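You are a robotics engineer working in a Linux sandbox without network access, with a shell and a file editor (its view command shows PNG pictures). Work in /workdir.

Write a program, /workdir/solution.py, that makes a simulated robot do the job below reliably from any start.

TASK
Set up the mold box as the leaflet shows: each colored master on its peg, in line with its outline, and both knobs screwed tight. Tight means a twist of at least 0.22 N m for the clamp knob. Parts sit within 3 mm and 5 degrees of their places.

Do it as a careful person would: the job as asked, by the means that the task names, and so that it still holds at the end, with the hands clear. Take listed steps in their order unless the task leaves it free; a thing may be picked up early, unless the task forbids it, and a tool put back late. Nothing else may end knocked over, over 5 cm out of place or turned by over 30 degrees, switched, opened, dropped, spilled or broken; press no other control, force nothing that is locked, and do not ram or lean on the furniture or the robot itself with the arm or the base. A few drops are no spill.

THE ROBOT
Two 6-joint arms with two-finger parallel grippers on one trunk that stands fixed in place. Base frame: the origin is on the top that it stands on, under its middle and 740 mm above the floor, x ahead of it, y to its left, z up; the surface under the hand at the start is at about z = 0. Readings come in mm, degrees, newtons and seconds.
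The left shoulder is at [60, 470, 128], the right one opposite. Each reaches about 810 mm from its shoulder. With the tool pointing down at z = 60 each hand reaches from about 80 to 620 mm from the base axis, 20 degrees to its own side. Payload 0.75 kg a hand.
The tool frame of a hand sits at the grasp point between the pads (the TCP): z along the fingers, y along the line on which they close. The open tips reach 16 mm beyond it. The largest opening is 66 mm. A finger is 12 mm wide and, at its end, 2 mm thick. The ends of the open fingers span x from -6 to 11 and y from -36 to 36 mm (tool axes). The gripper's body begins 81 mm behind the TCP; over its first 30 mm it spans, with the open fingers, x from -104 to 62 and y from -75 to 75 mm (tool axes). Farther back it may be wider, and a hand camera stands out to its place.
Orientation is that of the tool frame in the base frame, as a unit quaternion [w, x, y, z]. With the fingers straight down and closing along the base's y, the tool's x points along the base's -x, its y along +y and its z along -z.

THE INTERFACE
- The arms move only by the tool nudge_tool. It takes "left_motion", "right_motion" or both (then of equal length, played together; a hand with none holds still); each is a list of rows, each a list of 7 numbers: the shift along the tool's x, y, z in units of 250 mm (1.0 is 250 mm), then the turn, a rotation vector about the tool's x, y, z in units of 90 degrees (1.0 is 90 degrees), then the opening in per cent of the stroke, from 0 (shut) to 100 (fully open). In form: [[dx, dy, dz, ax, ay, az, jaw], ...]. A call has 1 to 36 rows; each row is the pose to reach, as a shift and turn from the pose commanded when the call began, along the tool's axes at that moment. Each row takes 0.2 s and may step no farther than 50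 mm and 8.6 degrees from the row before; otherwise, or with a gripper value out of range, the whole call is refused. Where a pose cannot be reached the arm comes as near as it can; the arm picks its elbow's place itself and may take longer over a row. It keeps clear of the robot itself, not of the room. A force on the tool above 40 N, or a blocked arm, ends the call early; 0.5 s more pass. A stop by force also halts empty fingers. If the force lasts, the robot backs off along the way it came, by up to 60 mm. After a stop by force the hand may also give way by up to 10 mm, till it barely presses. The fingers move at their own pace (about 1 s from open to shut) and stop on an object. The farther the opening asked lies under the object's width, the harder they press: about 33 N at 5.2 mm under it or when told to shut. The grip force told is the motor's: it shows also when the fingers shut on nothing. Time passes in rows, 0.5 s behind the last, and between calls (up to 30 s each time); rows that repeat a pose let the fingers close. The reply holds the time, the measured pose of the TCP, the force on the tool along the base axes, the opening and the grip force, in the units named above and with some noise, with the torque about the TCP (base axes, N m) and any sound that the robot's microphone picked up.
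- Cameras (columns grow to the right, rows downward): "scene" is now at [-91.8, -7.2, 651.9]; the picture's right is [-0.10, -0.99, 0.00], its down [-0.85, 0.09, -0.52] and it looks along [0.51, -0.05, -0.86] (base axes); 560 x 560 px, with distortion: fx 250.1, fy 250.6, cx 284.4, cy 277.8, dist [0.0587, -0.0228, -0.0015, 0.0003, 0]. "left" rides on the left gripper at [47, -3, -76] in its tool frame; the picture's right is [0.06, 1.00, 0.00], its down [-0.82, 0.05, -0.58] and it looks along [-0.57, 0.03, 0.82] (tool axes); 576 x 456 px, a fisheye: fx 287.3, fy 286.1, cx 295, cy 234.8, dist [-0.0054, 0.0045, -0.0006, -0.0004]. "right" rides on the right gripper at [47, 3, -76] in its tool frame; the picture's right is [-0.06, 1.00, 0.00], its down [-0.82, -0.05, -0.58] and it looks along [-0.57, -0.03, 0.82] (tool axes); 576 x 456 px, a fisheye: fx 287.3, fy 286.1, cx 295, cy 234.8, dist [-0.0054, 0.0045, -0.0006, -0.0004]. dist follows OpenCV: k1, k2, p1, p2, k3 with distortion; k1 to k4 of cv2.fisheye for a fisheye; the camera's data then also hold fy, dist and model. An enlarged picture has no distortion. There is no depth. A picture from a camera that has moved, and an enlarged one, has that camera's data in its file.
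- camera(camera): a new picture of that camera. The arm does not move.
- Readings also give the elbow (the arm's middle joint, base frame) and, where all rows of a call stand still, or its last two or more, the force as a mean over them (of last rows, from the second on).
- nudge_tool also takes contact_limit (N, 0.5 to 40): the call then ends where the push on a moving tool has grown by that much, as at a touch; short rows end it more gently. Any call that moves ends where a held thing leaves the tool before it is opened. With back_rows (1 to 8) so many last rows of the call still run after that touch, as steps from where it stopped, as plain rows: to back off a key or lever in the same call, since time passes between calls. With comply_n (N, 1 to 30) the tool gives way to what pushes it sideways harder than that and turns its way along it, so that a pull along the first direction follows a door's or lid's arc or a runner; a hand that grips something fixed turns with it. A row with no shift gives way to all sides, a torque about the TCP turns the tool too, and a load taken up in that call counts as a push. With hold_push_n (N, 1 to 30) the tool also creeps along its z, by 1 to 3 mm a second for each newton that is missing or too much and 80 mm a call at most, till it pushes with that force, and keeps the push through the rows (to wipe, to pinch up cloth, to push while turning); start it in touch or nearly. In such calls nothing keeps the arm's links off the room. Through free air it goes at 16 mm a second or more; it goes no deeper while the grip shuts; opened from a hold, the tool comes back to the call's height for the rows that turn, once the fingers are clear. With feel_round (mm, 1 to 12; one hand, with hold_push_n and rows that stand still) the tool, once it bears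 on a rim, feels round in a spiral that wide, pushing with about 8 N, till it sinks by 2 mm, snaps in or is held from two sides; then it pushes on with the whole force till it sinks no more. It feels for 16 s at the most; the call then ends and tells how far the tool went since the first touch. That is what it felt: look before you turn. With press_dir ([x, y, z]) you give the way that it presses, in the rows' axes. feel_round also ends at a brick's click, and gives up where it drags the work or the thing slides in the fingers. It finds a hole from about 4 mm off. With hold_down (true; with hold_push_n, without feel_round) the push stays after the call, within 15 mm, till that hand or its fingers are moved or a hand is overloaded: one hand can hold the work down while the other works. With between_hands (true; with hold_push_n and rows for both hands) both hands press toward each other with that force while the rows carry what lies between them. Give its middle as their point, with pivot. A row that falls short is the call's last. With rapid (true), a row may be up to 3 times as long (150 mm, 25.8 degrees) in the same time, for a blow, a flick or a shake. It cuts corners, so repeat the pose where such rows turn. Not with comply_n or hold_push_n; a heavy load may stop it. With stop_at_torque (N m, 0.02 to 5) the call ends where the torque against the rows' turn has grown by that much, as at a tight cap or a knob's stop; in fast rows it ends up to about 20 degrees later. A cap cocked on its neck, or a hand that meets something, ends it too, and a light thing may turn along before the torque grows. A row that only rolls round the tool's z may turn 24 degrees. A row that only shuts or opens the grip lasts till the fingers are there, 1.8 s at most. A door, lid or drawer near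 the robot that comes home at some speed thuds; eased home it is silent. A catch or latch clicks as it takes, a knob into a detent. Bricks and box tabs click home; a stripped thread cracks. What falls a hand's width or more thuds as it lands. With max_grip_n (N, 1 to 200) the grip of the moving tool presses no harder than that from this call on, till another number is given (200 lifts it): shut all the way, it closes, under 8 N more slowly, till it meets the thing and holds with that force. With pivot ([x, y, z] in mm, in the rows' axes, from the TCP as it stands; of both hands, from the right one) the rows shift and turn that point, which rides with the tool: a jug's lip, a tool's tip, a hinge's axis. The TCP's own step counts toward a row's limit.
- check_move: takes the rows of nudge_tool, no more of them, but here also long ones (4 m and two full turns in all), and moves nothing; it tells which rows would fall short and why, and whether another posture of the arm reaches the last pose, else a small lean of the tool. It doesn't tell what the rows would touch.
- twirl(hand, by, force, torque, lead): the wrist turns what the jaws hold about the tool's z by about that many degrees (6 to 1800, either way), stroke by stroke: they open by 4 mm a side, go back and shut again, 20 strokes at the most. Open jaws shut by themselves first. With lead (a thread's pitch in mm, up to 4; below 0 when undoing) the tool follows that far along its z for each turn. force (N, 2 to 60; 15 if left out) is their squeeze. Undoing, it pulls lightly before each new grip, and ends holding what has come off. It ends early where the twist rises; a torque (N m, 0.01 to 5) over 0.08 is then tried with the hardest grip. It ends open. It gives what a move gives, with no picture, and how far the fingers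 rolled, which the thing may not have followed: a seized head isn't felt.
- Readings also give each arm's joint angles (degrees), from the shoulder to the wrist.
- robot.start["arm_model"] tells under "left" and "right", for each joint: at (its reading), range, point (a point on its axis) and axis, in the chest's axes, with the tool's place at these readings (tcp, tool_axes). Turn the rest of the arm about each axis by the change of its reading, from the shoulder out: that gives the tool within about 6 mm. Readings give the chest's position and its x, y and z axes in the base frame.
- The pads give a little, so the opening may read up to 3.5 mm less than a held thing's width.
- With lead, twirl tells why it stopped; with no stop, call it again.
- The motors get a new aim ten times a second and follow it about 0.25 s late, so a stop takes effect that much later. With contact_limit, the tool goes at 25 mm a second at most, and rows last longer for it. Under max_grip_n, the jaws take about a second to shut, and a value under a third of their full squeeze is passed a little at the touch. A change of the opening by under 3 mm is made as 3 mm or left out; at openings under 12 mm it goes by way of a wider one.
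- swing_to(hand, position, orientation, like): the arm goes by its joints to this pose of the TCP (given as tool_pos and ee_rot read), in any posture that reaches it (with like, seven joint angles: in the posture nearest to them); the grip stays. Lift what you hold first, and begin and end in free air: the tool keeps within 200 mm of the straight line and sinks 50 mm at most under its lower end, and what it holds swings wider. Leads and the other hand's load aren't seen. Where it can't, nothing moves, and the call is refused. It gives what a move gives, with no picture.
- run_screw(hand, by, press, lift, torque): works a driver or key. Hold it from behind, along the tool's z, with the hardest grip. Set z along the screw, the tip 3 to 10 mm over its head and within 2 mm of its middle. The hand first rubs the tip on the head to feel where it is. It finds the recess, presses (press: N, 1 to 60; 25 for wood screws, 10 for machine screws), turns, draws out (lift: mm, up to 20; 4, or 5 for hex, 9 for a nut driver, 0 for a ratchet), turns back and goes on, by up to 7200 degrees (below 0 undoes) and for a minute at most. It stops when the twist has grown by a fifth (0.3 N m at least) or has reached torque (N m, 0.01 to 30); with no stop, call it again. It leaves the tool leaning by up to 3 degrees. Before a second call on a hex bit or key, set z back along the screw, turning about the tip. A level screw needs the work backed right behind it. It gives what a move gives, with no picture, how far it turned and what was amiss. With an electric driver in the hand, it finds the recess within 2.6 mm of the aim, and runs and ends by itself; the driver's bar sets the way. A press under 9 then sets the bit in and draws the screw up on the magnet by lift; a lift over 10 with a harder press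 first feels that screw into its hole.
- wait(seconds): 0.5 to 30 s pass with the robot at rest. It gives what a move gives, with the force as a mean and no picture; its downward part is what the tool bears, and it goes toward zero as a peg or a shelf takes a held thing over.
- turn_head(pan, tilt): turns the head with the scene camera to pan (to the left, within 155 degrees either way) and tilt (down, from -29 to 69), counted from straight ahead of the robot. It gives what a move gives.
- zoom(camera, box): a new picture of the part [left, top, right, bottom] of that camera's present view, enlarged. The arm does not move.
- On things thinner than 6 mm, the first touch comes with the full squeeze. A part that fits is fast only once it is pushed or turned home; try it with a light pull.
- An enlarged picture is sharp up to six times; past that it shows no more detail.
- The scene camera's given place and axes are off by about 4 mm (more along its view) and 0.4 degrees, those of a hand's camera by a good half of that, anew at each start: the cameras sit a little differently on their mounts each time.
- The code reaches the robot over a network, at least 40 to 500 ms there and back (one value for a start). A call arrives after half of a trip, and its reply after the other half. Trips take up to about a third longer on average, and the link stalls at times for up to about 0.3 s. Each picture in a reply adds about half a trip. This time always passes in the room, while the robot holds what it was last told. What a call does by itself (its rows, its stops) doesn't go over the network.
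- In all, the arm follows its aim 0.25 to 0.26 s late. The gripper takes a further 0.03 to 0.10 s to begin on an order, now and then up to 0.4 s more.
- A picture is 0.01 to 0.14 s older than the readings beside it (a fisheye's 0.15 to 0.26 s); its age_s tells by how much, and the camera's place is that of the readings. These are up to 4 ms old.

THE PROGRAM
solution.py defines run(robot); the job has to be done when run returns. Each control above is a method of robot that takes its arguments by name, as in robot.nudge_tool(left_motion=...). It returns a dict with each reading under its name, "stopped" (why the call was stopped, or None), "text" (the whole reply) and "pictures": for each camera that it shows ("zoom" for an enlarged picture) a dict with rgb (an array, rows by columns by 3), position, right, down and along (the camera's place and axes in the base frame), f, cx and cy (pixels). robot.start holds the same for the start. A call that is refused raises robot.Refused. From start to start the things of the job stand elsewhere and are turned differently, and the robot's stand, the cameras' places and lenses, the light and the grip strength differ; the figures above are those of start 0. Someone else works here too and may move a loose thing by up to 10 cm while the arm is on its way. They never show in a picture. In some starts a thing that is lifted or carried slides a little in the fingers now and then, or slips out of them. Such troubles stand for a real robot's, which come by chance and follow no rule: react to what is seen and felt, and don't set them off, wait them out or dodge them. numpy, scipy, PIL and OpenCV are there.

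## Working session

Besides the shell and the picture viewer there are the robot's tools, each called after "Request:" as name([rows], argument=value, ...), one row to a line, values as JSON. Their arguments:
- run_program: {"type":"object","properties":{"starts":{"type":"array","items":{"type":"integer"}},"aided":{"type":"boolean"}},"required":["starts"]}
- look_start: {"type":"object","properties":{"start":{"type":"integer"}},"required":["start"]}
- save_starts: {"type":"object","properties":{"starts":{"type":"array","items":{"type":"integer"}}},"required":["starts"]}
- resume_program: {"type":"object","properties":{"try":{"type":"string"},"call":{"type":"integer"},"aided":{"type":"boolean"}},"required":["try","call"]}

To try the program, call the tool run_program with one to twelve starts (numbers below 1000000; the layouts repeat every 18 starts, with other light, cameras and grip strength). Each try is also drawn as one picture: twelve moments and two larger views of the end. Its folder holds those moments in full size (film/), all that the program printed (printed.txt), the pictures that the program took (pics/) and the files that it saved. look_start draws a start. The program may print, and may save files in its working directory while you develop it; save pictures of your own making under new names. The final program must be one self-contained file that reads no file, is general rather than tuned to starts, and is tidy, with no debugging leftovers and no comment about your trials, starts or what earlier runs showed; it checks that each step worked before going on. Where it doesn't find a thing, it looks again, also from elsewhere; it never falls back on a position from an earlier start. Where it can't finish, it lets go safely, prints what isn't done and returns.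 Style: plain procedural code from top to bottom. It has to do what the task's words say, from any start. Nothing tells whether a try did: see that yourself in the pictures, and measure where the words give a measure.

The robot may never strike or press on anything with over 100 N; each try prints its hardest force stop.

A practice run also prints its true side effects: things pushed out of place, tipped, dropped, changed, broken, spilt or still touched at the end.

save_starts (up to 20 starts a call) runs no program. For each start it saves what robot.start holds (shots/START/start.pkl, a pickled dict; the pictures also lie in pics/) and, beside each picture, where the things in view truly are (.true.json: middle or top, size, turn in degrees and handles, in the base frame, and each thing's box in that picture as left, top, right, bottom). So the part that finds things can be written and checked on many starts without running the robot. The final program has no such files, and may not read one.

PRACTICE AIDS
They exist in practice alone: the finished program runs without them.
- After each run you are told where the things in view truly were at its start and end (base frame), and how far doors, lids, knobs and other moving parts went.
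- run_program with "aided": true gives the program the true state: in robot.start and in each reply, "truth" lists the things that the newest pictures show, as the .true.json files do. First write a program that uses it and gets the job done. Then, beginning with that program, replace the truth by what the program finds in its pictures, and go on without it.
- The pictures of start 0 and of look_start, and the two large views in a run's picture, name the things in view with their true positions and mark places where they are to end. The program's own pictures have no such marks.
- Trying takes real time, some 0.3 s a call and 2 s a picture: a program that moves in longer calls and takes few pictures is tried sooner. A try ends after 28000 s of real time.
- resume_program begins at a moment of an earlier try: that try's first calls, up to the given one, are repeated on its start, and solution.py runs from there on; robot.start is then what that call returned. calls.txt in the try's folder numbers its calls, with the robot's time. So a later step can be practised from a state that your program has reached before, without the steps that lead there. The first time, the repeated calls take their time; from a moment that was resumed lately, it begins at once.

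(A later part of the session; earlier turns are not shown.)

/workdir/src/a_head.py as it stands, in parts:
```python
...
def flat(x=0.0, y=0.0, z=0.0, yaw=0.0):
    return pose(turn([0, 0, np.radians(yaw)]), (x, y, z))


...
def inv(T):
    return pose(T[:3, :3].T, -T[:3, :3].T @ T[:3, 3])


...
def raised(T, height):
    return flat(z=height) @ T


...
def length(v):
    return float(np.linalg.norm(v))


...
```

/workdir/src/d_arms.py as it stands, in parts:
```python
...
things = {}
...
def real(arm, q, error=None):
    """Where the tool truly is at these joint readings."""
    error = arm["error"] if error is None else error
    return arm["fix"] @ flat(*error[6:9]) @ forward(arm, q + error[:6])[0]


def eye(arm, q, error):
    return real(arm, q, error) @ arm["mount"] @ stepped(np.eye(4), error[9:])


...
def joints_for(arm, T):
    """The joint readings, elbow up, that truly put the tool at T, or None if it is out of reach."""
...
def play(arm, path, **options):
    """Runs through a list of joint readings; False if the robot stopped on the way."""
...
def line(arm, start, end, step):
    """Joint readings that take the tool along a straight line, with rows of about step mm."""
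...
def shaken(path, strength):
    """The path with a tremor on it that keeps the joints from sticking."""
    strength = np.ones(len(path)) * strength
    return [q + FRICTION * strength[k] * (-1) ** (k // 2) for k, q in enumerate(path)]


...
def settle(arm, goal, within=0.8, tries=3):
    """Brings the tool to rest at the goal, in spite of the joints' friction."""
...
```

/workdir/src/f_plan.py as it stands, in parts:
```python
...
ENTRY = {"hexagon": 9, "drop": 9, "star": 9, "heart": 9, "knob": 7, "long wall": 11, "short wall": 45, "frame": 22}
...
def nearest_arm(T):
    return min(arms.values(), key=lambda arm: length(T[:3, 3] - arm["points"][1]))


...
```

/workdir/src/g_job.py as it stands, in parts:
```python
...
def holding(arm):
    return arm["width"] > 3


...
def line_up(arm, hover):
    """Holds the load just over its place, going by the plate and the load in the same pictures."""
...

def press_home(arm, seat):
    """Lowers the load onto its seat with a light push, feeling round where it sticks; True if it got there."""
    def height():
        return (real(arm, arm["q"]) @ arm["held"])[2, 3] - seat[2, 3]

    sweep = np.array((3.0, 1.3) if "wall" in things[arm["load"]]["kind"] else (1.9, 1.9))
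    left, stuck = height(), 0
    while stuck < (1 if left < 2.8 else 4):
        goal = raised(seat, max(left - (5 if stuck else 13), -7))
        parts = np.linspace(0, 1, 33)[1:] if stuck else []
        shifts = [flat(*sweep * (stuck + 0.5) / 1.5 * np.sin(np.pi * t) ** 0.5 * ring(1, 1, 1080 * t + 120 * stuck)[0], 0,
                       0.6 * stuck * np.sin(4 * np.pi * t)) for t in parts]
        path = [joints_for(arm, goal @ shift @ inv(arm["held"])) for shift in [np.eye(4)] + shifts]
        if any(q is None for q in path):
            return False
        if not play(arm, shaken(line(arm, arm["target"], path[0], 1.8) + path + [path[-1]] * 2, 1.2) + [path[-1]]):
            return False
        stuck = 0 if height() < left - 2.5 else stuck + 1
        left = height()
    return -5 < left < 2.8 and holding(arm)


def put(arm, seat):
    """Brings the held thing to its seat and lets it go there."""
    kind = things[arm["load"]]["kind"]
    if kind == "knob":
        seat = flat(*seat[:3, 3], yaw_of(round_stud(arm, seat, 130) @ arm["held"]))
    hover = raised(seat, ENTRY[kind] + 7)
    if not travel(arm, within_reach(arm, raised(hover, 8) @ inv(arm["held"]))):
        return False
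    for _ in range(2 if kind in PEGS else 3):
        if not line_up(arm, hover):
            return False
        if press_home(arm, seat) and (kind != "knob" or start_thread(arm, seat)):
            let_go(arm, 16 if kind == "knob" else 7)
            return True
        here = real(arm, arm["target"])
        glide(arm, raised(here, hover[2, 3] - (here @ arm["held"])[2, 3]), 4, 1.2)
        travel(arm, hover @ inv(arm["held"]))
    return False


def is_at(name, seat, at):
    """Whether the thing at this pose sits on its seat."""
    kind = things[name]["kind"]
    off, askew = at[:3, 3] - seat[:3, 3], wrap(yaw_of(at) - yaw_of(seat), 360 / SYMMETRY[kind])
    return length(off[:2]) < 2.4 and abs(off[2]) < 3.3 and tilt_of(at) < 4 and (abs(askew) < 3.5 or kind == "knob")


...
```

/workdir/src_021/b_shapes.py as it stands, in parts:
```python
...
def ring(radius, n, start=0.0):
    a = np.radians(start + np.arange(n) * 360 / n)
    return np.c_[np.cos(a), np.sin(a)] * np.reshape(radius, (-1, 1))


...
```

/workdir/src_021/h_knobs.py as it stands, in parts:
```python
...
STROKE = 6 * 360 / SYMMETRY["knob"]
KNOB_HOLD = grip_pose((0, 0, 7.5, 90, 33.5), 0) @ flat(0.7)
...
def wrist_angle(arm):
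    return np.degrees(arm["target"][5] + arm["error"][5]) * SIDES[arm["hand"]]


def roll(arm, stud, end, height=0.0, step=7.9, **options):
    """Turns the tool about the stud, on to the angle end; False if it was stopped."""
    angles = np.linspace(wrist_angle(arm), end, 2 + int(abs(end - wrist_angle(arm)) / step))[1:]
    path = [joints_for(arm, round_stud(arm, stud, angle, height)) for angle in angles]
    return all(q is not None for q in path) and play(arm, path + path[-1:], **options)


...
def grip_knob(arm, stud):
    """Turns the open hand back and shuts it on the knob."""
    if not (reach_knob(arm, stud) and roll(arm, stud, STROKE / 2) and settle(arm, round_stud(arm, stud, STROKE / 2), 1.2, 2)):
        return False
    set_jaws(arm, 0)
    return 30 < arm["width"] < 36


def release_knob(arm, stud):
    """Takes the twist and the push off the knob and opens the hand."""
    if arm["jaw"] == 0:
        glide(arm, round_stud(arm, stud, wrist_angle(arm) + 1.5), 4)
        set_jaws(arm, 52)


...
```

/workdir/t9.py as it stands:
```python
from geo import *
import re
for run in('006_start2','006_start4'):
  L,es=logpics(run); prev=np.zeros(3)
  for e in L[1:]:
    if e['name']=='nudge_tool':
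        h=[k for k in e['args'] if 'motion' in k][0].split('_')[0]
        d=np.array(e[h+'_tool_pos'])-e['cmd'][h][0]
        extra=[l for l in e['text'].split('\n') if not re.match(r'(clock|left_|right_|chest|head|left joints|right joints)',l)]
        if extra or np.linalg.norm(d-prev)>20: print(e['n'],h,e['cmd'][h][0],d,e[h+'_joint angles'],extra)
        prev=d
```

```bash
cd /workdir; cat src/h_knobs.py src/i_run.py src/z_dev.py; cat build.sh main4.py embed.py
```

```text
# ---------------------------------------------------------------- the knobs

STROKE = 6 * 360 / SYMMETRY["knob"]
KNOB_HOLD = grip_pose((0, 0, 7.5, 90, 33.5), 0) @ flat(0.7)
# twists in N m above the wrist's own friction
SNUG, TIGHT, FIRM = 0.14, 0.26, 0.42


def round_stud(arm, stud, angle, height=0.0):
    """The tool's pose for turning a knob on this stud; the angle counts from the middle of the wrist's range."""
    hold = inv(arm["held"]) if arm["load"] else KNOB_HOLD
    away = stud[:2, 3] - arm["points"][1, :2]
    yaw = np.degrees(np.arctan2(away[1], away[0])) + angle - yaw_of(hold @ DOWN)
    return flat(*stud[:3, 3] + (0, 0, height), yaw) @ hold


def wrist_angle(arm):
    return np.degrees(arm["target"][5] + arm["error"][5]) * SIDES[arm["hand"]]


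def roll(arm, stud, end, height=0.0, step=7.9, **options):
    """Turns the tool about the stud, on to the angle end; False if it was stopped."""
    angles = np.linspace(wrist_angle(arm), end, 2 + int(abs(end - wrist_angle(arm)) / step))[1:]
    path = [joints_for(arm, round_stud(arm, stud, angle, height)) for angle in angles]
    return all(q is not None for q in path) and play(arm, path + path[-1:], **options)


def start_thread(arm, seat):
    """Turns the held knob onto its stud, and tries it with a light pull."""
    if not roll(arm, seat, -STROKE / 2, -5, stop_at_torque=0.45):
        return False
    before = real(arm, arm["q"])[2, 3]
    for pull in (0, 3, 6, 9, 12):
        glide(arm, round_stud(arm, seat, -STROKE / 2, pull), 3)
        if real(arm, arm["q"])[2, 3] > before + 3 or not holding(arm):
            return False
        if arm["push"] < -14:
            break
    glide(arm, round_stud(arm, seat, -STROKE / 2), 3)
    return True


def reach_knob(arm, stud):
    """Sets the open fingers round the knob on this stud, unless they are there."""
    if length((real(arm, arm["q"]) @ inv(KNOB_HOLD) - stud)[:3, 3]) < 8:
        return True
    make_room_for(arm)
    arm["jaw"] = 52.0
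    if not travel(arm, round_stud(arm, stud, 0, 45)):
        return False
    sight_plate(arm, hand_view(arm))
    return (roll(arm, stud, STROKE / 2, 45) and settle(arm, round_stud(arm, stud, STROKE / 2, 28), 1.5)
            and glide(arm, round_stud(arm, stud, STROKE / 2), 3, 1.15))


def grip_knob(arm, stud):
    """Turns the open hand back and shuts it on the knob."""
    if not (reach_knob(arm, stud) and roll(arm, stud, STROKE / 2) and settle(arm, round_stud(arm, stud, STROKE / 2), 1.2, 2)):
        return False
    set_jaws(arm, 0)
    return 30 < arm["width"] < 36


def release_knob(arm, stud):
    """Takes the twist and the push off the knob and opens the hand."""
    if arm["jaw"] == 0:
        glide(arm, round_stud(arm, stud, wrist_angle(arm) + 1.5), 4)
        set_jaws(arm, 52)


def run_down(stud):
    """Screws the knob down to about 1 mm over the frame, and notes the twist of the free-running wrist."""
    arm, twists = nearest_arm(stud), []
    while len(twists) < 5 and grip_knob(arm, stud) and roll(arm, stud, -STROKE / 2, -3, stop_at_torque=0.5):
        twists.append(arm["twist"])
        release_knob(arm, stud)
    release_knob(arm, stud)
    arm["idle"] = np.median(twists) if twists else 0.15
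    return len(twists) > 0


def tighten(stud, wanted):
    """Turns the knob in short steps till the twist is as wanted or the fingers slip; gives the twist reached."""
    arm, twists, done = nearest_arm(stud), [0.0, 0.0], False
    for _ in range(8):
        if done or not grip_knob(arm, stud):
            break
        while not done and wrist_angle(arm) > 20 - STROKE / 2 and arm["width"] > 30:
            roll(arm, stud, wrist_angle(arm) - (7 if twists[-1] > 0.09 else 20), step=5)
            twists.append(arm["twist"] - arm["idle"])
            done = np.median(twists[-3:]) >= wanted or sum(twist > 0.2 for twist in twists) >= 8
        release_knob(arm, stud)
    release_knob(arm, stud)
    return np.median(twists[-3:])


# ---------------------------------------------------------------- the job

def begin(robot):
    things.clear()
    job.update({"robot": robot, "scene fix": np.eye(4)})
    arms.update({hand: new_arm(robot.start, hand) for hand in SIDES})
    take_readings(robot.start)
    add_thing("mast", "mast", np.eye(4))
    for hand, arm in arms.items():
        add_thing(hand + " foot", "arm foot", flat(*arm["points"][0, :2]))
        swing(arm, joints_for(arm, rest_pose(arm)))


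def survey():
    """Finds the plate and what stands round it; False without the plate."""
    pan, tilt = job["robot"].start["head pan, tilt"]
    for aside in (12, -12, 0, None):
        if find_plate():
            break
        if aside is None:
            return False
        job["robot"].turn_head(pan=pan + aside, tilt=tilt)
    view = scene_view()
    find_leaflet(view) or find_leaflet(scene_view())
    add_thing("rack", "rack", None)
    for name, y in (("short wall 1", -63), ("long wall 1", -21), ("short wall 2", 21), ("long wall 2", 63)):
        add_thing(name, name[:-2], None)
        things[name]["slot"] = flat(0, y, 6)
    find_rack(view) or find_rack(scene_view())
    for name in ("frame", *PEGS, "knob 1", "knob 2"):
        add_thing(name, name.split()[0], None)
        find_part(name, view) or find_part(name, scene_view())
    add_thing("rest", "rest", None if things["frame"]["at"] is None else raised(things["frame"]["at"], -14))
    return True


def build_box():
    """Does the leaflet's steps in their order; gives what is not done, or None."""
    if not survey():
        return "the base plate was not found, so nothing was set up"
    for hand, arm in arms.items():
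        if not (calibrate(arm) or calibrate(arm)):
            return f"the {hand} camera did not find the base plate, so nothing was set up"
    plate = things["plate"]["at"]
    seats = {kind: plate @ flat(*peg, 16) for kind, peg in PEGS.items()}
    seats.update({"long wall 2": plate @ flat(0, 54.5, 10), "long wall 1": plate @ flat(0, -54.5, 10),
                  "short wall 2": plate @ flat(74.5, 0, 10, 90), "short wall 1": plate @ flat(-74.5, 0, 10, 90),
                  "frame": plate @ flat(0, 0, 55)})
    for name, seat in seats.items():
        if not bring(name, seat):
            return f"the {things[name]['kind']} is not in its place, and the steps after it are left"

    # one knob tightened alone would lever the frame up, so both go on first and are tightened in turn
    studs = sorted((plate @ flat(x, 0, 63) for x in STUDS), key=lambda stud: stud[1, 3])
    knobs = sorted(("knob 1", "knob 2"), key=lambda name: 0 if things[name]["at"] is None else things[name]["at"][1, 3])
    for name, stud in zip(knobs, studs):
        if not (bring(name, raised(stud, 6.6)) and (run_down(stud) or run_down(stud))):
            return "a knob is not on its stud, and the knobs are not tightened"
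    tighten(studs[1], SNUG)
    twists = [tighten(studs[0], FIRM)]
    for stud in studs[::-1] * 3:
        twists.append(tighten(stud, FIRM))
        if len(twists) > 2 and min(twists[-2:]) >= TIGHT:
            break
    else:
        return "the knobs did not get tight"

    for arm in arms.values():
        park(arm)
    for name in ("frame", *PEGS):
        if find_near_seat(name, seats[name]) and not things[name]["seated"]:
            return f"the {name} has left its place"
    return None


def clear_hands():
    for arm in arms.values():
        if arm["load"]:
            unload(arm)
        if holding(arm) and arm["jaw"] == 0:
            let_go(arm, 16)
        park(arm)


def run(robot):
    try:
        begin(robot)
        left = build_box()
    except robot.Refused as refusal:
        left = f"the robot refused a move ({refusal})"
    try:
        clear_hands()
    except robot.Refused as refusal:
        left = f"{left or 'the box is set up'}; the hands are not clear ({refusal})"
    print(f"Not done: {left}." if left else "The mold box is set up and both knobs are tight.")


# ================================================================ DEV
import pickle, time, sys, traceback, os
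np.set_printoptions(precision=1, suppress=True, linewidth=200)
LOG = []; FITS = []; TRACE = []
DEG = np.array([1, 1, 1, 57.3, 57.3, 57.3])
def say(*a):
    TRACE.append(f'[{len(LOG)}] ' + ' '.join(str(x) for x in a))
REPLAY = False
bare = lambda r: r if isinstance(r, str) else dict(r, pictures={c: dict(p, rgb=None) for c, p in r['pictures'].items()})
def dump(start):
    pickle.dump((bare(start), LOG), open('log.pkl', 'wb'))
    open('trace.txt', 'w').write('\n'.join(TRACE) + '\n')
class Rec:
    def __init__(s, robot):
        s.robot = robot; s.start = robot.start; s.Refused = robot.Refused
    def __getattr__(s, name):
        def call(**k):
            try:
                r = getattr(s.robot, name)(**k)
            except s.Refused as e:
                LOG.append((name, k, str(e))); say('REFUSED', name, e); raise
            LOG.append((name, k, bare(r)))
            if len(LOG) % 20 == 0 and not REPLAY: dump(s.start)
            if r.get('stopped') or 'out of reach' in r['text']: say('STOP', name, r.get('stopped'), r['text'][:200].replace('\n', ' '))
            return r
        return call
def traced(name, show):
    f = globals()[name]
    def g(*a, **k):
        t = time.process_time(); r = f(*a, **k)
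        say(name, show(r, *a, **k), '(%.1fs)' % (time.process_time() - t) if time.process_time() - t > 1.5 else '')
        return r
    globals()[name] = g
_fit = fit
def fit(views, body, guess, known, others=(), **k):
    r = _fit(views, body, guess, known, others, **k)
    caller = sys._getframe(1).f_code.co_name
    FITS.append((len(LOG), caller, [dict(v, image=None) for v in views] if REPLAY else None, body, r['at'], list(others) if REPLAY else None, r['share'], guess))
    if caller not in ('<listcomp>', 'identify'): say('  fit#%d' % (len(FITS) - 1), caller, '%.2f' % r['share'], r['number'], gap(guess, r['at']) * DEG)
    return r
def xy(T): return None if T is None else np.r_[T[:3, 3], yaw_of(T)]
def wayinfo(w): return None if w is None else (w['arm']['hand'], round(float(w['cost']), 1), 'lean', round(float(tilt_of(w['hold'] @ DOWN))), 'toolyaw', round(float(yaw_of(w['to'] @ w['hold'] @ DOWN))), w['spare'], xy(w['to']))
traced('identify', lambda r, *a, **k: ('%.2f' % r['share'], r['number'], xy(r.get('at'))))
traced('find_part', lambda r, name, *a, **k: (name, r))
traced('relay_way', lambda r, *a: wayinfo(r))
traced('pick', lambda r, name, way: (name, r, wayinfo(way), way['arm']['width']))
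traced('travel', lambda r, arm, goal: (r, arm['hand'], goal[:3, 3], gap(real(arm, arm['q']), goal)[:3]))
traced('settle', lambda r, arm, goal, *a: (r, gap(real(arm, arm['q']), goal) * DEG, np.degrees(arm['bias']) * 10))
traced('press_home', lambda r, arm, seat: (r, gap(seat, real(arm, arm['q']) @ arm['held']) * DEG))
traced('check_seat', lambda r, arm, name, seat: (name, things[name]['seated'], gap(seat, FITS[-1][4]) * DEG if 'knob' not in name else ''))
traced('calibrate', lambda r, arm: (r, arm['error'] * np.r_[[57.3] * 6, [1] * 6, [57.3] * 3]))
_release_knob = release_knob
def release_knob(arm, stud):
    f = sys._getframe(1)
    if arm['jaw'] == 0: say('  release', f.f_code.co_name, arm['hand'], (real(arm, arm['q']) @ inv(KNOB_HOLD) - stud)[:3, 3], '%.0f' % wrist_angle(arm), arm['width'], [int(100 * t) for t in f.f_locals.get('twists', [])[-14:]])
    _release_knob(arm, stud)
traced('tighten', lambda r, stud, w: '%.2f of %.2f' % (r, w))
for _n in ('run_down', 'start_thread', 'put', 'set_down', 'unload', 'look_again', 'find_near_seat', 'search_by_hand', 'review_table', 'bring'):
    traced(_n, lambda r, *a: (a[0] if a and isinstance(a[0], str) else '', r))
_play = play
def play(arm, path, **k):
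    r = _play(arm, path, **k)
    if sys._getframe(1).f_code.co_name == 'press_home':
        L = LOG[-1][2]; seat = sys._getframe(1).f_locals['seat']
        say('  push', len(path), gap(seat, real(arm, arm['q']) @ arm['held']) * DEG, 'F', np.array(L[arm['hand'] + '_force']), 'w', arm['width'])
    return r
def save_state(tag):
    pickle.dump((len(LOG), {k: v for k, v in job.items() if k != 'robot'}, arms, things), open(f'state_{tag}.pkl', 'wb'))
    say('STATE', tag)
dev_main = run
_bring = bring
def bring(name, seat):
    r = _bring(name, seat); save_state(name.replace(' ', '')); return r
def run(robot):
    r = Rec(robot)
    try:
        dev_main(r)
    except Exception:
        say(traceback.format_exc()); print(traceback.format_exc()[-200:])
    finally:
        if not REPLAY: dump(robot.start)
#!/bin/bash
cd /workdir; cat src/[a-y]_*.py src/z_dev.py $1 > solution.py; python -m py_compile solution.py
def dev_main(robot):
    load_state(robot)
    plate = things["plate"]["at"]
    seats = {"long wall 2": plate @ flat(0, 54.5, 10), "long wall 1": plate @ flat(0, -54.5, 10),
             "short wall 2": plate @ flat(74.5, 0, 10, 90), "short wall 1": plate @ flat(-74.5, 0, 10, 90), "frame": plate @ flat(0, 0, 55)}
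    def stop(*a): raise SystemExit
    global look_again
    look_again = stop
    name = next(n for n in seats if not things[n]['seated'])
    try: bring(name, seats[name])
    except SystemExit: pass
"""python embed.py RUN TAG main.py : builds solution.py with that state embedded (load_state(robot))."""
import sys,pickle,base64,zlib,subprocess
n,job,arms,things=pickle.load(open(f'/workdir/runs/{sys.argv[1]}/state_{sys.argv[2]}.pkl','rb'))
job=dict(job); job['overview']=dict(job['overview'],rgb=job['overview']['rgb'].shape)
blob=base64.b64encode(zlib.compress(pickle.dumps((job,arms,things)))).decode()
open('/workdir/_main.py','w').write(f'''
def load_state(robot):
    import base64,zlib
    j,a,t=pickle.loads(zlib.decompress(base64.b64decode("{blob}")))
    j['overview']['rgb']=np.zeros(j['overview']['rgb'],'u1')
    job.update(j,robot=robot); arms.update(a); things.clear(); things.update(t)
'''+open(sys.argv[3]).read())
subprocess.run(['/workdir/build.sh','_main.py'])
print('resume at call',n)
```

```bash
cd /workdir; cat tr.sh; ls runs | tail -30 | tr '\n' ' '; for r in 021_start33 021_start37 021_start41; do echo == $r; grep -E "release tighten|\] tighten" runs/$r/trace.txt | cut -c1-170; done
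```

```text
#!/bin/bash
# tr.sh RUN [grep -v pattern] [width]
cat /workdir/runs/$1/trace.txt | grep -v "travel (True\|settle (True\|sight_plate 0.[6-9]\|STATE\|put (\|identify${2:+\\|$2}" | sed 's/array//g; s/np\.//g; s/True_/T/g; s/False_/F/g; s/  */ /g; s/\[ /[/g; s/ \]/]/g; s/ ,/,/g' | cut -c1-${3:-110}
016_start0 017_start0 018_start0 019_start3 020_start20 020_start21 020_start22 020_start23 020_start24 020_start25 020_start26 020_start27 020_start28 020_start29 020_start30 020_start31 021_start32 021_start33 021_start34 021_start35 021_start36 021_start37 021_start38 021_start39 021_start40 021_start41 021_start42 021_start43 022_start42 023_start32 == 021_start33
[432]   release tighten left [-0.7  0.6 -0.3] -151 32.5 [2, 0, 3, 2, 0, 5, 2, -5, 3, 0, 0, 5, 5, 0]
[452]   release tighten left [-0.6  0.2 -0.5] -103 32.5 [0, 2, 0, -2, -3, 0, 0, -2, 5, 2, 0, 9, 16, 17]
[454] tighten 0.16 of 0.14 (30.1s)
[481]   release tighten right [ 0.1  0.3 -0.1] -139 32.8 [3, 8, 5, 2, 10, 6, 6, 3, 6, 6, -4, 3, 2, 6]
[499]   release tighten right [-0.   1.3 -0. ] 45 32.8 [3, 2, 6, 6, 6, 9, 15, 18, 15, 27, 35, 40, 45, 48]
[501] tighten 0.45 of 0.42 
[521]   release tighten left [12.6 -0.9  1.1] 48 30.2 [0, 0, 37, 33, 15, 37, 28, 30, 35, 31, 16, 42]
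[523] tighten 0.31 of 0.42 
[541]   release tighten right [-6.4  4.1  1. ] 91 32.5 [0, 0, 36, 31, 25, 26, 34, 30, 28, 34]
[543] tighten 0.30 of 0.42 
== 021_start37
[496]   release tighten left [-2.6  0.9  0.2] -143 32.5 [-3, 0, -3, 0, 1, -3, 1, 0, 1, 5, 1, -1, 0, 5]
[519]   release tighten left [ 0.5 -0.3 -0.4] -143 32.8 [2, 1, 2, 4, -4, 0, 0, 0, -1, 1, 0, 0, 2, 6]
[531]   release tighten left [-0.3  0.2 -1.7] 100 32.5 [-4, 0, 0, 0, -1, 1, 0, 0, 2, 6, 7, 13, 20, 17]
[533] tighten 0.17 of 0.14 
[558]   release tighten right [-0.6  1.  -1.7] -145 32.5 [5, 4, 4, 3, 2, 2, 9, 4, 2, 5, 1, 4, 6, 3]
[575]   release tighten right [-0.7  1.1  0.6] 50 32.8 [5, 1, 4, 6, 3, 8, 7, 11, 17, 23, 20, 35, 43, 50]
[577] tighten 0.43 of 0.42 
[597]   release tighten left [13.1  0.9  0.3] 67 29.8 [0, 0, 32, 23, 30, 34, 20, 28, 32, 31, 17, 30]
[599] tighten 0.30 of 0.42 
[618]   release tighten right [-3.5  3.7  0.1] 82 33.0 [0, 0, 31, 22, 28, 35, 28, 36, 25, 27]
[620] tighten 0.27 of 0.42 
== 021_start41
[432]   release tighten left [-0.3  0.6 -1. ] -137 32.5 [1, 3, 1, 0, 1, 0, -3, 7, 4, -7, 4, 3, -1, -2]
[444]   release tighten left [0.3 0.5 0.7] 61 32.5 [0, -3, 7, 4, -7, 4, 3, -1, -2, 3, 3, 4, 15, 15]
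[446] tighten 0.15 of 0.14 
[471]   release tighten right [ 1.   0.3 -0.8] -151 32.5 [0, 3, 4, 5, 0, 1, 3, -3, 0, 0, 0, 0, 7, 0]
[493]   release tighten right [0.7 0.6 1. ] -11 32.5 [6, 16, 15, 25, 31, 35, 44, 35, 41, 13, 32, 0, 17, 21]
[495] tighten 0.17 of 0.42 
[515]   release tighten left [14.7  2.9  1.4] 67 29.4 [0, 0, 12, 33, 20, 15, 33, 23, 32, 18, 14]
[525]   release tighten left [2.1 2.8 0.7] 113 32.5 [12, 33, 20, 15, 33, 23, 32, 18, 14, 39, 23, 15, 37, 21]
[527] tighten 0.22 of 0.42 
[545]   release tighten right [-8.3 10.5  0.7] 74 29.8 [0, 0, 8, 28, 18, 33, 19, 26, 16]
[561]   release tighten right [-2.3 -0.1 -0.2] 114 32.5 [0, 0, 8, 28, 18, 33, 19, 26, 16, 30, 27, 21, 23, 28]
[563] tighten 0.23 of 0.42 
[585]   release tighten left [1.4 0.8 1.5] 53 32.5 [0, 0, 21, 19, 26, 17, 36, 30, 20, 31, 28, 23, 37]
[587] tighten 0.29 of 0.42 
[608]   release tighten right [-7.2 12.9  1.2] 64 29.1 [0, 0, 23, 13, 33, 22, 15, 31, 18, 26, 13, 7]
[624]   release tighten right [-3.8  0.8 -0.4] 109 32.5 [23, 13, 33, 22, 15, 31, 18, 26, 13, 7, 23, 15, 28, 27]
[626] tighten 0.27 of 0.42 
```

```bash
cd /workdir; cat ev.py t34.py replay.py summ.py pic.py; ls runs/022* runs/023* -d; ls runs/023*/ | head -30
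```

```text
import glob,pickle,sys
exec(''.join(open(f).read() for f in sorted(glob.glob('/workdir/src/[a-y]_*.py'))))
np.set_printoptions(precision=1, suppress=True, linewidth=200)
DEG=np.array([1,1,1,57.3,57.3,57.3])
def load(pre='020'):
    D=[]
    for f in sorted(glob.glob('/workdir/data/%s*.pkl'%pre)):
        for d in pickle.load(open(f,'rb')): d['run']=f.split('start')[1][:-4]; D.append(d)
    return D
def V(d): return [dict(v,image=v['rgb'].astype(np.float32)) for v in d['views']]
def O(d): return [(BODIES[k],T) for k,T in d['others']]
def overlay(view,body,T,others=(),scale=1):
    im=cv2.resize(view['rgb'],None,fx=scale,fy=scale,interpolation=cv2.INTER_CUBIC)
    pts=edge_points(view,body,T,list(others))
    if len(pts['edge']):
        place,like=find_edges(view,pts,3); ok=((like>.2)&(abs(place)<1.3)).any(1)
        for p,o in zip(pts['pixel'],ok): cv2.circle(im,tuple(np.round(((p+.5)*scale-.5)*16).astype(int)),14,(0,255,0) if o else (255,0,0),-1,cv2.LINE_AA,4)
    return im
def crop(view,body,T,others,size=100,scale=2,text='',dots=True):
    im=overlay(view,body,T,others,scale) if dots else cv2.resize(view['rgb'],None,fx=scale,fy=scale,interpolation=cv2.INTER_CUBIC)
    c=np.clip(project(view,moved(T,corners(body).mean(0)))*scale,size,np.array(im.shape[1::-1])-size).astype(int); im=im[c[1]-size:c[1]+size,c[0]-size:c[0]+size].copy()
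    cv2.putText(im,text,(3,12),0,.4,(0,255,255),1); return im
def tile(ims,cols,out='/workdir/pics/a.png'):
    H=max(i.shape[0] for i in ims); W=max(i.shape[1] for i in ims); M=np.zeros(((len(ims)+cols-1)//cols*H,cols*W,3),'u1')
    for k,i in enumerate(ims): M[k//cols*H:k//cols*H+i.shape[0],k%cols*W:k%cols*W+i.shape[1]]=i
    cv2.imwrite(out,M[...,::-1])
exec(open('ev.py').read())
import time
def state(run,tag):
    n,j,a,t=pickle.load(open(f'/workdir/runs/{run}/state_{tag}.pkl','rb')); job.update(j); arms.update(a); things.clear(); things.update(t)
    for arm in arms.values(): arm['fix']=np.eye(4)
def info(w): return None if w is None else (w['arm']['hand'],round(w['cost'],1),w['hold'][:3,3].round(),w['hold'][:3,2].round(1),w['spare'])
if __name__=='__main__':
  state('021_start42','longwall1')
  for name,at in (('short wall 2',flat(123,-2,0,-88)@flat(0,22.5,4)@tipped(90)),('short wall 2',flat(123,-2,0,-88)@flat(0,-22.5,4)@tipped(-90)),('knob 1',flat(400,150,17,20)@tipped(90)),('knob 1',flat(400,150,18.8,20)@tipped(180))):
    things[name]['at']=at; t=time.time(); kind=things[name]['kind']
    ways=ways_to_take(name,at,rescue_holds(kind)); print(name,len(ways),[info(w) for w in ways[:1]],'%.1fs'%(time.time()-t))
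    if not ways: continue
    w=ways[0]; g=w['arm']; g.update(load=name,held=inv(w['hold']),width=w['width']); t=time.time()
    h=handover_way(g); print('  ',info(h),'%.1fs'%(time.time()-t))
    if h: print('  ',h['start'][:3,3],np.degrees(joints_for(g,h['start']@w['hold'])),np.degrees(joints_for(h['arm'],h['start']@h['hold'])))
    g['load']=None
"""python replay.py RUN [main.py]: runs the run's own solution (or the current source with that main) on the logged replies."""
import sys, pickle, glob, json, numpy as np, cv2
run_dir='/workdir/runs/'+sys.argv[1]
if len(sys.argv)>2 and sys.argv[2].endswith('.py'): code=''.join(open(f).read() for f in sorted(glob.glob('/workdir/src/[a-z]_*.py')))+open(sys.argv[2]).read()
else: code=open(run_dir+'/solution.py').read()
exec(code); REPLAY=True
class Done(BaseException): pass
class Replay:
    replay=True
    class Refused(Exception): pass
    def __init__(s,upto=10**9): s.start,s.log=pickle.load(open(run_dir+'/log.pkl','rb')); s.k=0; s.upto=upto; s.files=sorted((f for f in glob.glob(run_dir+'/pics/*.png') if not f.split('/')[-1].startswith('000_')),key=lambda f:int(f.split('/')[-1].split('_')[0])); s.f=0 if 'arm_model' in s.start and glob.glob(run_dir+'/pics/000_*') else len(s.start['pictures'])
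    def __getattr__(s,name):
        def call(**k):
            if s.k>=min(len(s.log),s.upto): raise Done()
            n,a,r=s.log[s.k]
            if n!=name: print('diverged at',s.k,n,name); raise Done()
            s.k+=1
            if isinstance(r,str): raise s.Refused(r)
            for p in r['pictures'].values(): p['rgb']=cv2.imread(s.files[s.f])[...,::-1].copy(); s.f+=1
            return r
        return call
save_state=lambda tag:None
def replay(upto=10**9):
    try: run(Replay(upto))
    except Done: pass
def overlay(view,body,T,others=(),scale=1):
    view=dict(view,image=view['rgb'].astype(np.float32))
    im=cv2.resize(view['rgb'],None,fx=scale,fy=scale,interpolation=cv2.INTER_CUBIC)
    pts=edge_points(view,body,T,list(others))
    if len(pts['edge']):
        place,like=find_edges(view,pts,3); ok=((like>.2)&(abs(place)<1.3)).any(1)
        for p,o in zip(pts['pixel'],ok): cv2.circle(im,tuple(np.round(((p+.5)*scale-.5)*16).astype(int)),18,(0,255,0) if o else (255,0,0),-1,cv2.LINE_AA,4)
    return im
def tile(ims,cols,out='/workdir/pics/a.png'):
    H=max(i.shape[0] for i in ims); W=max(i.shape[1] for i in ims); M=np.zeros(((len(ims)+cols-1)//cols*H,cols*W,3),'u1')
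    for k,i in enumerate(ims): M[k//cols*H:k//cols*H+i.shape[0],k%cols*W:k%cols*W+i.shape[1]]=i
    cv2.imwrite(out,M[...,::-1])
def show(ids,cols=3,crop=None,scale=1):
    ims=[]
    for k in ids:
        n,caller,views,body,T,others,share,guess=FITS[k]
        for v in views:
            im=overlay(v,body,T,others,scale)
            if crop:
                c=np.clip(project(v,moved(T,corners(body).mean(0)))*scale,crop,np.array(im.shape[1::-1])-crop).astype(int); im=im[c[1]-crop:c[1]+crop,c[0]-crop:c[0]+crop].copy()
            cv2.putText(im,'%d %s %.2f'%(k,caller,share),(3,14),0,.5,(255,0,255),1); ims.append(im)
    tile(ims,cols)
if __name__=='__main__':
    rest=[a for a in sys.argv[2:] if not a.endswith('.py')]
    exec(rest[0] if rest else 'replay(); print("\\n".join(TRACE))')
"""summ.py PREFIX: one line of events per run"""
import sys,glob,re
for d in sorted(glob.glob('/workdir/runs/'+sys.argv[1]+'*')):
    try: L=open(d+'/trace.txt').read().split('\n')
    except: continue
    out=[]; pushes=0
    for l in L:
        m=re.match(r'\[(\d+)\] +(\S+) (.*)',l)
        if not m: continue
        n,k,rest=m.groups(); T='True' in rest.split('(array')[0].split('array')[0][:40]
        if k=='pick':
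            nm=rest.split("'")[1]; out.append(('|' if True else '')+nm[:2]+nm[-1]*nm[-1].isdigit()+('' if re.match(r"\('[^']*', (np\.)?True",rest) else '!pick@'+n))
        elif k=='push': pushes+=1
        elif k=='press_home': out.append('p%d'%pushes+('' if T else '!')); pushes=0
        elif k=='STOP': out.append('STOP@'+n+(':left' if 'left the tool' in rest else ':force' if 'force' in rest[:90] else ':torque' if 'torque' in rest[:90] else ':'+rest[11:60]))
        elif k=='set_down': out.append('down'+('' if T else '!'))
        elif k=='unload': out.append('unload')
        elif k=='look_again': out.append('look'+('' if T else '!'))
        elif k=='check_seat' and not T: out.append('seat!@'+n)
        elif k in('start_thread','run_down') and not T: out.append(k+'!')
        elif k=='tighten': out.append('t'+rest[1:4])
        elif k=='travel' and not T: out.append('travel!@'+n)
        elif k=='REFUSED': out.append('REFUSED@'+n)
        elif k=='find_part' and not T and out[-1:]!=['nf']: out.append('nf')
    print(d.split('start')[1],' '.join(out))
"""pic.py cols scale RUN:call[,call..] ... : montage of the pictures taken at those calls"""
import sys,pickle,glob,cv2,numpy as np
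cols=int(sys.argv[1]); sc=float(sys.argv[2]); ims=[]
for a in sys.argv[3:]:
    run,calls=a.split(':'); d='/workdir/runs/'+run
    s,L=pickle.load(open(d+'/log.pkl','rb'))
    fs=sorted((f for f in glob.glob(d+'/pics/*.png') if not f.split('/')[-1].startswith('000_')),key=lambda f:int(f.split('/')[-1].split('_')[0]))
    idx={}; j=0
    for k,(n,_,r) in enumerate(L):
        if not isinstance(r,str) and r['pictures']: idx[k+1]=fs[j]; j+=len(r['pictures'])
    for c in calls.split(','):
        c=min((k for k in idx if k>=int(c)),default=max(idx))
        i=cv2.resize(cv2.imread(idx[c]),None,fx=sc,fy=sc,interpolation=cv2.INTER_AREA); cv2.putText(i,f'{run[-7:]}:{c}',(3,14),0,.45,(0,0,255),1); ims.append(i)
H=max(i.shape[0] for i in ims); W=max(i.shape[1] for i in ims); M=np.zeros(((len(ims)+cols-1)//cols*H,cols*W,3),'u1')
for k,i in enumerate(ims): M[k//cols*H:k//cols*H+i.shape[0],k%cols*W:k%cols*W+i.shape[1]]=i
cv2.imwrite('/workdir/pics/a.png',M)
runs/022_start42
runs/023_start32
calls.txt
film
film.png
log.pkl
pics
printed.txt
solution.py
trace.txt
```

```bash
cd /workdir; python - <<'EOF'
import re
def sub(path, old, new):
    s=open(path).read(); assert s.count(old)==1,(path,old[:50],s.count(old)); open(path,'w').write(s.replace(old,new))
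def func(path,name,new):
    s=open(path).read(); m=re.search(r'^def %s\(.*?(?=^\S|\Z)'%name,s[:],re.S|re.M)
    a=s.index('def %s('%name) if s.startswith('def %s('%name) else s.index('\ndef %s('%name)+1
    m=re.compile(r'\n\n\n(?=\S)').search(s,a); b=m.start() if m else len(s.rstrip('\n'))
    open(path,'w').write(s[:a]+new.strip('\n')+s[b:])
open('edit.py','w').write('''import re
def sub(path, old, new):
    path='/workdir/src/'+path; s=open(path).read(); assert s.count(old)==1,(path,old[:50],s.count(old)); open(path,'w').write(s.replace(old,new))
def func(path,name,new):
    path='/workdir/src/'+path; s=open(path).read(); a=s.index('\\ndef %s('%name)+1
    m=re.compile(r'\\n\\n\\n(?=\\S)').search(s,a); b=m.start() if m else len(s.rstrip('\\n'))
    if not new.strip(): open(path,'w').write(s[:a-3]+s[b:]); return
    open(path,'w').write(s[:a]+new.strip('\\n')+s[b:])
''')
EOF
python - <<'EOF'
import sys; sys.path.insert(0,'/workdir')
from edit import *
func('h_knobs.py','tighten','''
def tighten(stud, wanted):
    """Turns the knob in short steps till the twist is as wanted or the fingers slip; gives the twist that it stood twice."""
    arm, twists, done = nearest_arm(stud), [0.0, 0.0], False
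    for _ in range(8):
        if done or not grip_knob(arm, stud):
            break
        while not done and wrist_angle(arm) > 20 - STROKE / 2 and arm["width"] > 30 and off_stud(arm, stud) < 5:
            roll(arm, stud, wrist_angle(arm) - (7 if twists[-1] > 0.09 else 20), step=5)
            twists.append(arm["twist"] - arm["idle"])
            done = sorted(twists)[-2] >= wanted or sum(twist > 0.2 for twist in twists) >= 7
        release_knob(arm, stud)
    release_knob(arm, stud)
    return sorted(twists)[-2]
''')
sub('h_knobs.py','''def reach_knob(arm, stud):''','''def off_stud(arm, stud):
    return length((real(arm, arm["q"]) @ inv(KNOB_HOLD) - stud)[:3, 3])


def reach_knob(arm, stud):''')
sub('h_knobs.py','''    if length((real(arm, arm["q"]) @ inv(KNOB_HOLD) - stud)[:3, 3]) < 8:''','''    if off_stud(arm, stud) < 8:''')
sub('h_knobs.py','0.14, 0.26, 0.42','0.15, 0.28, 0.42')

func('g_job.py','press_home','''
def press_home(arm, seat):
    """Lowers the load onto its seat with a light push, feeling round where it sticks; True if it got there."""
    def height():
        return (real(arm, arm["q"]) @ arm["held"])[2, 3] - seat[2, 3]

    kind, width = things[arm["load"]]["kind"], arm["width"]
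    sweep = np.array((3.0, 1.3) if "wall" in kind else (1.9, 1.9))
    left, stuck = height(), 0
    while stuck < (1 if left < 2.8 else 4):
        feel = stuck + (kind == "frame" and left > ENTRY[kind] - 4)
        goal = raised(seat, max(left - (5 if feel else 13), -7))
        parts = np.linspace(0, 1, 33)[1:] if feel else []
        shifts = [flat(*sweep * (feel + 0.5) / 1.5 * np.sin(np.pi * t) ** 0.5 * ring(1, 1, 1080 * t + 120 * feel)[0], 0,
                       0.6 * feel * np.sin(4 * np.pi * t)) for t in parts]
        path = [joints_for(arm, goal @ shift @ inv(arm["held"])) for shift in [np.eye(4)] + shifts]
        if any(q is None for q in path):
            return False
        if not play(arm, shaken(line(arm, arm["target"], path[0], 1.8) + path + [path[-1]] * 2, 1.2) + [path[-1]]):
            return False
        if kind == "frame" and arm["width"] > width + 0.9:
            return False
        stuck = 0 if height() < left - 2.5 else stuck + 1
        left = height()
    return -5 < left < 2.8 and holding(arm)
''')
sub('g_job.py','''        if not line_up(arm, hover):
            return False
''','''        if not (line_up(arm, hover) and settle(arm, raised(seat, ENTRY[kind] + 2.5) @ inv(arm["held"]), 0.7, 2)):
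            return False
''')
sub('g_job.py','abs(askew) < 3.5','abs(askew) < 2.8')
EOF
cd /workdir; grep -B3 -A12 "STOP" runs/022_start42/trace.txt | cut -c1-220; tail -5 runs/022_start42/calls.txt; cat runs/022_start42/printed.txt | tail; ls runs/022_start42/ runs/022_start42/pics | head -30
```

```text
[19]   fit#4 sight_thing 1.00 97 [-1.4  0.5  0.2  0.4  0.1  0.1]
[20] settle (True, array([ 0.1, -0.6, -0.2,  0.1,  0.2, -0.3]), array([ 0.3,  2.7, -1.4, -0.9, -1.6, -0. ])) 
[23] pick ('short wall 2', True, ('right', 1.6, 'lean', 14, 'toolyaw', 0, 18, array([ 281. , -120.8,   12. ,   -0.3])), 6.9) 
[24] STOP nudge_tool stopped in row 5 (right hand): the held thing left the tool; the commanded pose is now the measured one clock: 570.4 left_tool_pos: [301.1, 395.5, 242.1] left_ee_rot: [0.002, 0.011, 1.0, -0.003] left
[24] travel (False, 'right', array([ 260.2, -120.7,  112.7]), array([ 145.7, -115.3,  -18.1])) 
[24] put ('', False) 
[25] unload ('', None) 
206 563.9 s nudge_tool
207 565.6 s nudge_tool
208 568.3 s nudge_tool
209 570.4 s nudge_tool
210 572.5 s nudge_tool
runs/022_start42/:
calls.txt
film
film.png
log.pkl
pics
printed.txt
solution.py
trace.txt

runs/022_start42/pics:
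224_zoom.json
224_zoom.png
226_scene.json
226_scene.png
227_zoom.json
227_zoom.png
228_zoom.json
228_zoom.png
230_left.json
230_left.png
236_left.json
236_left.png
244_right.json
244_right.png
```

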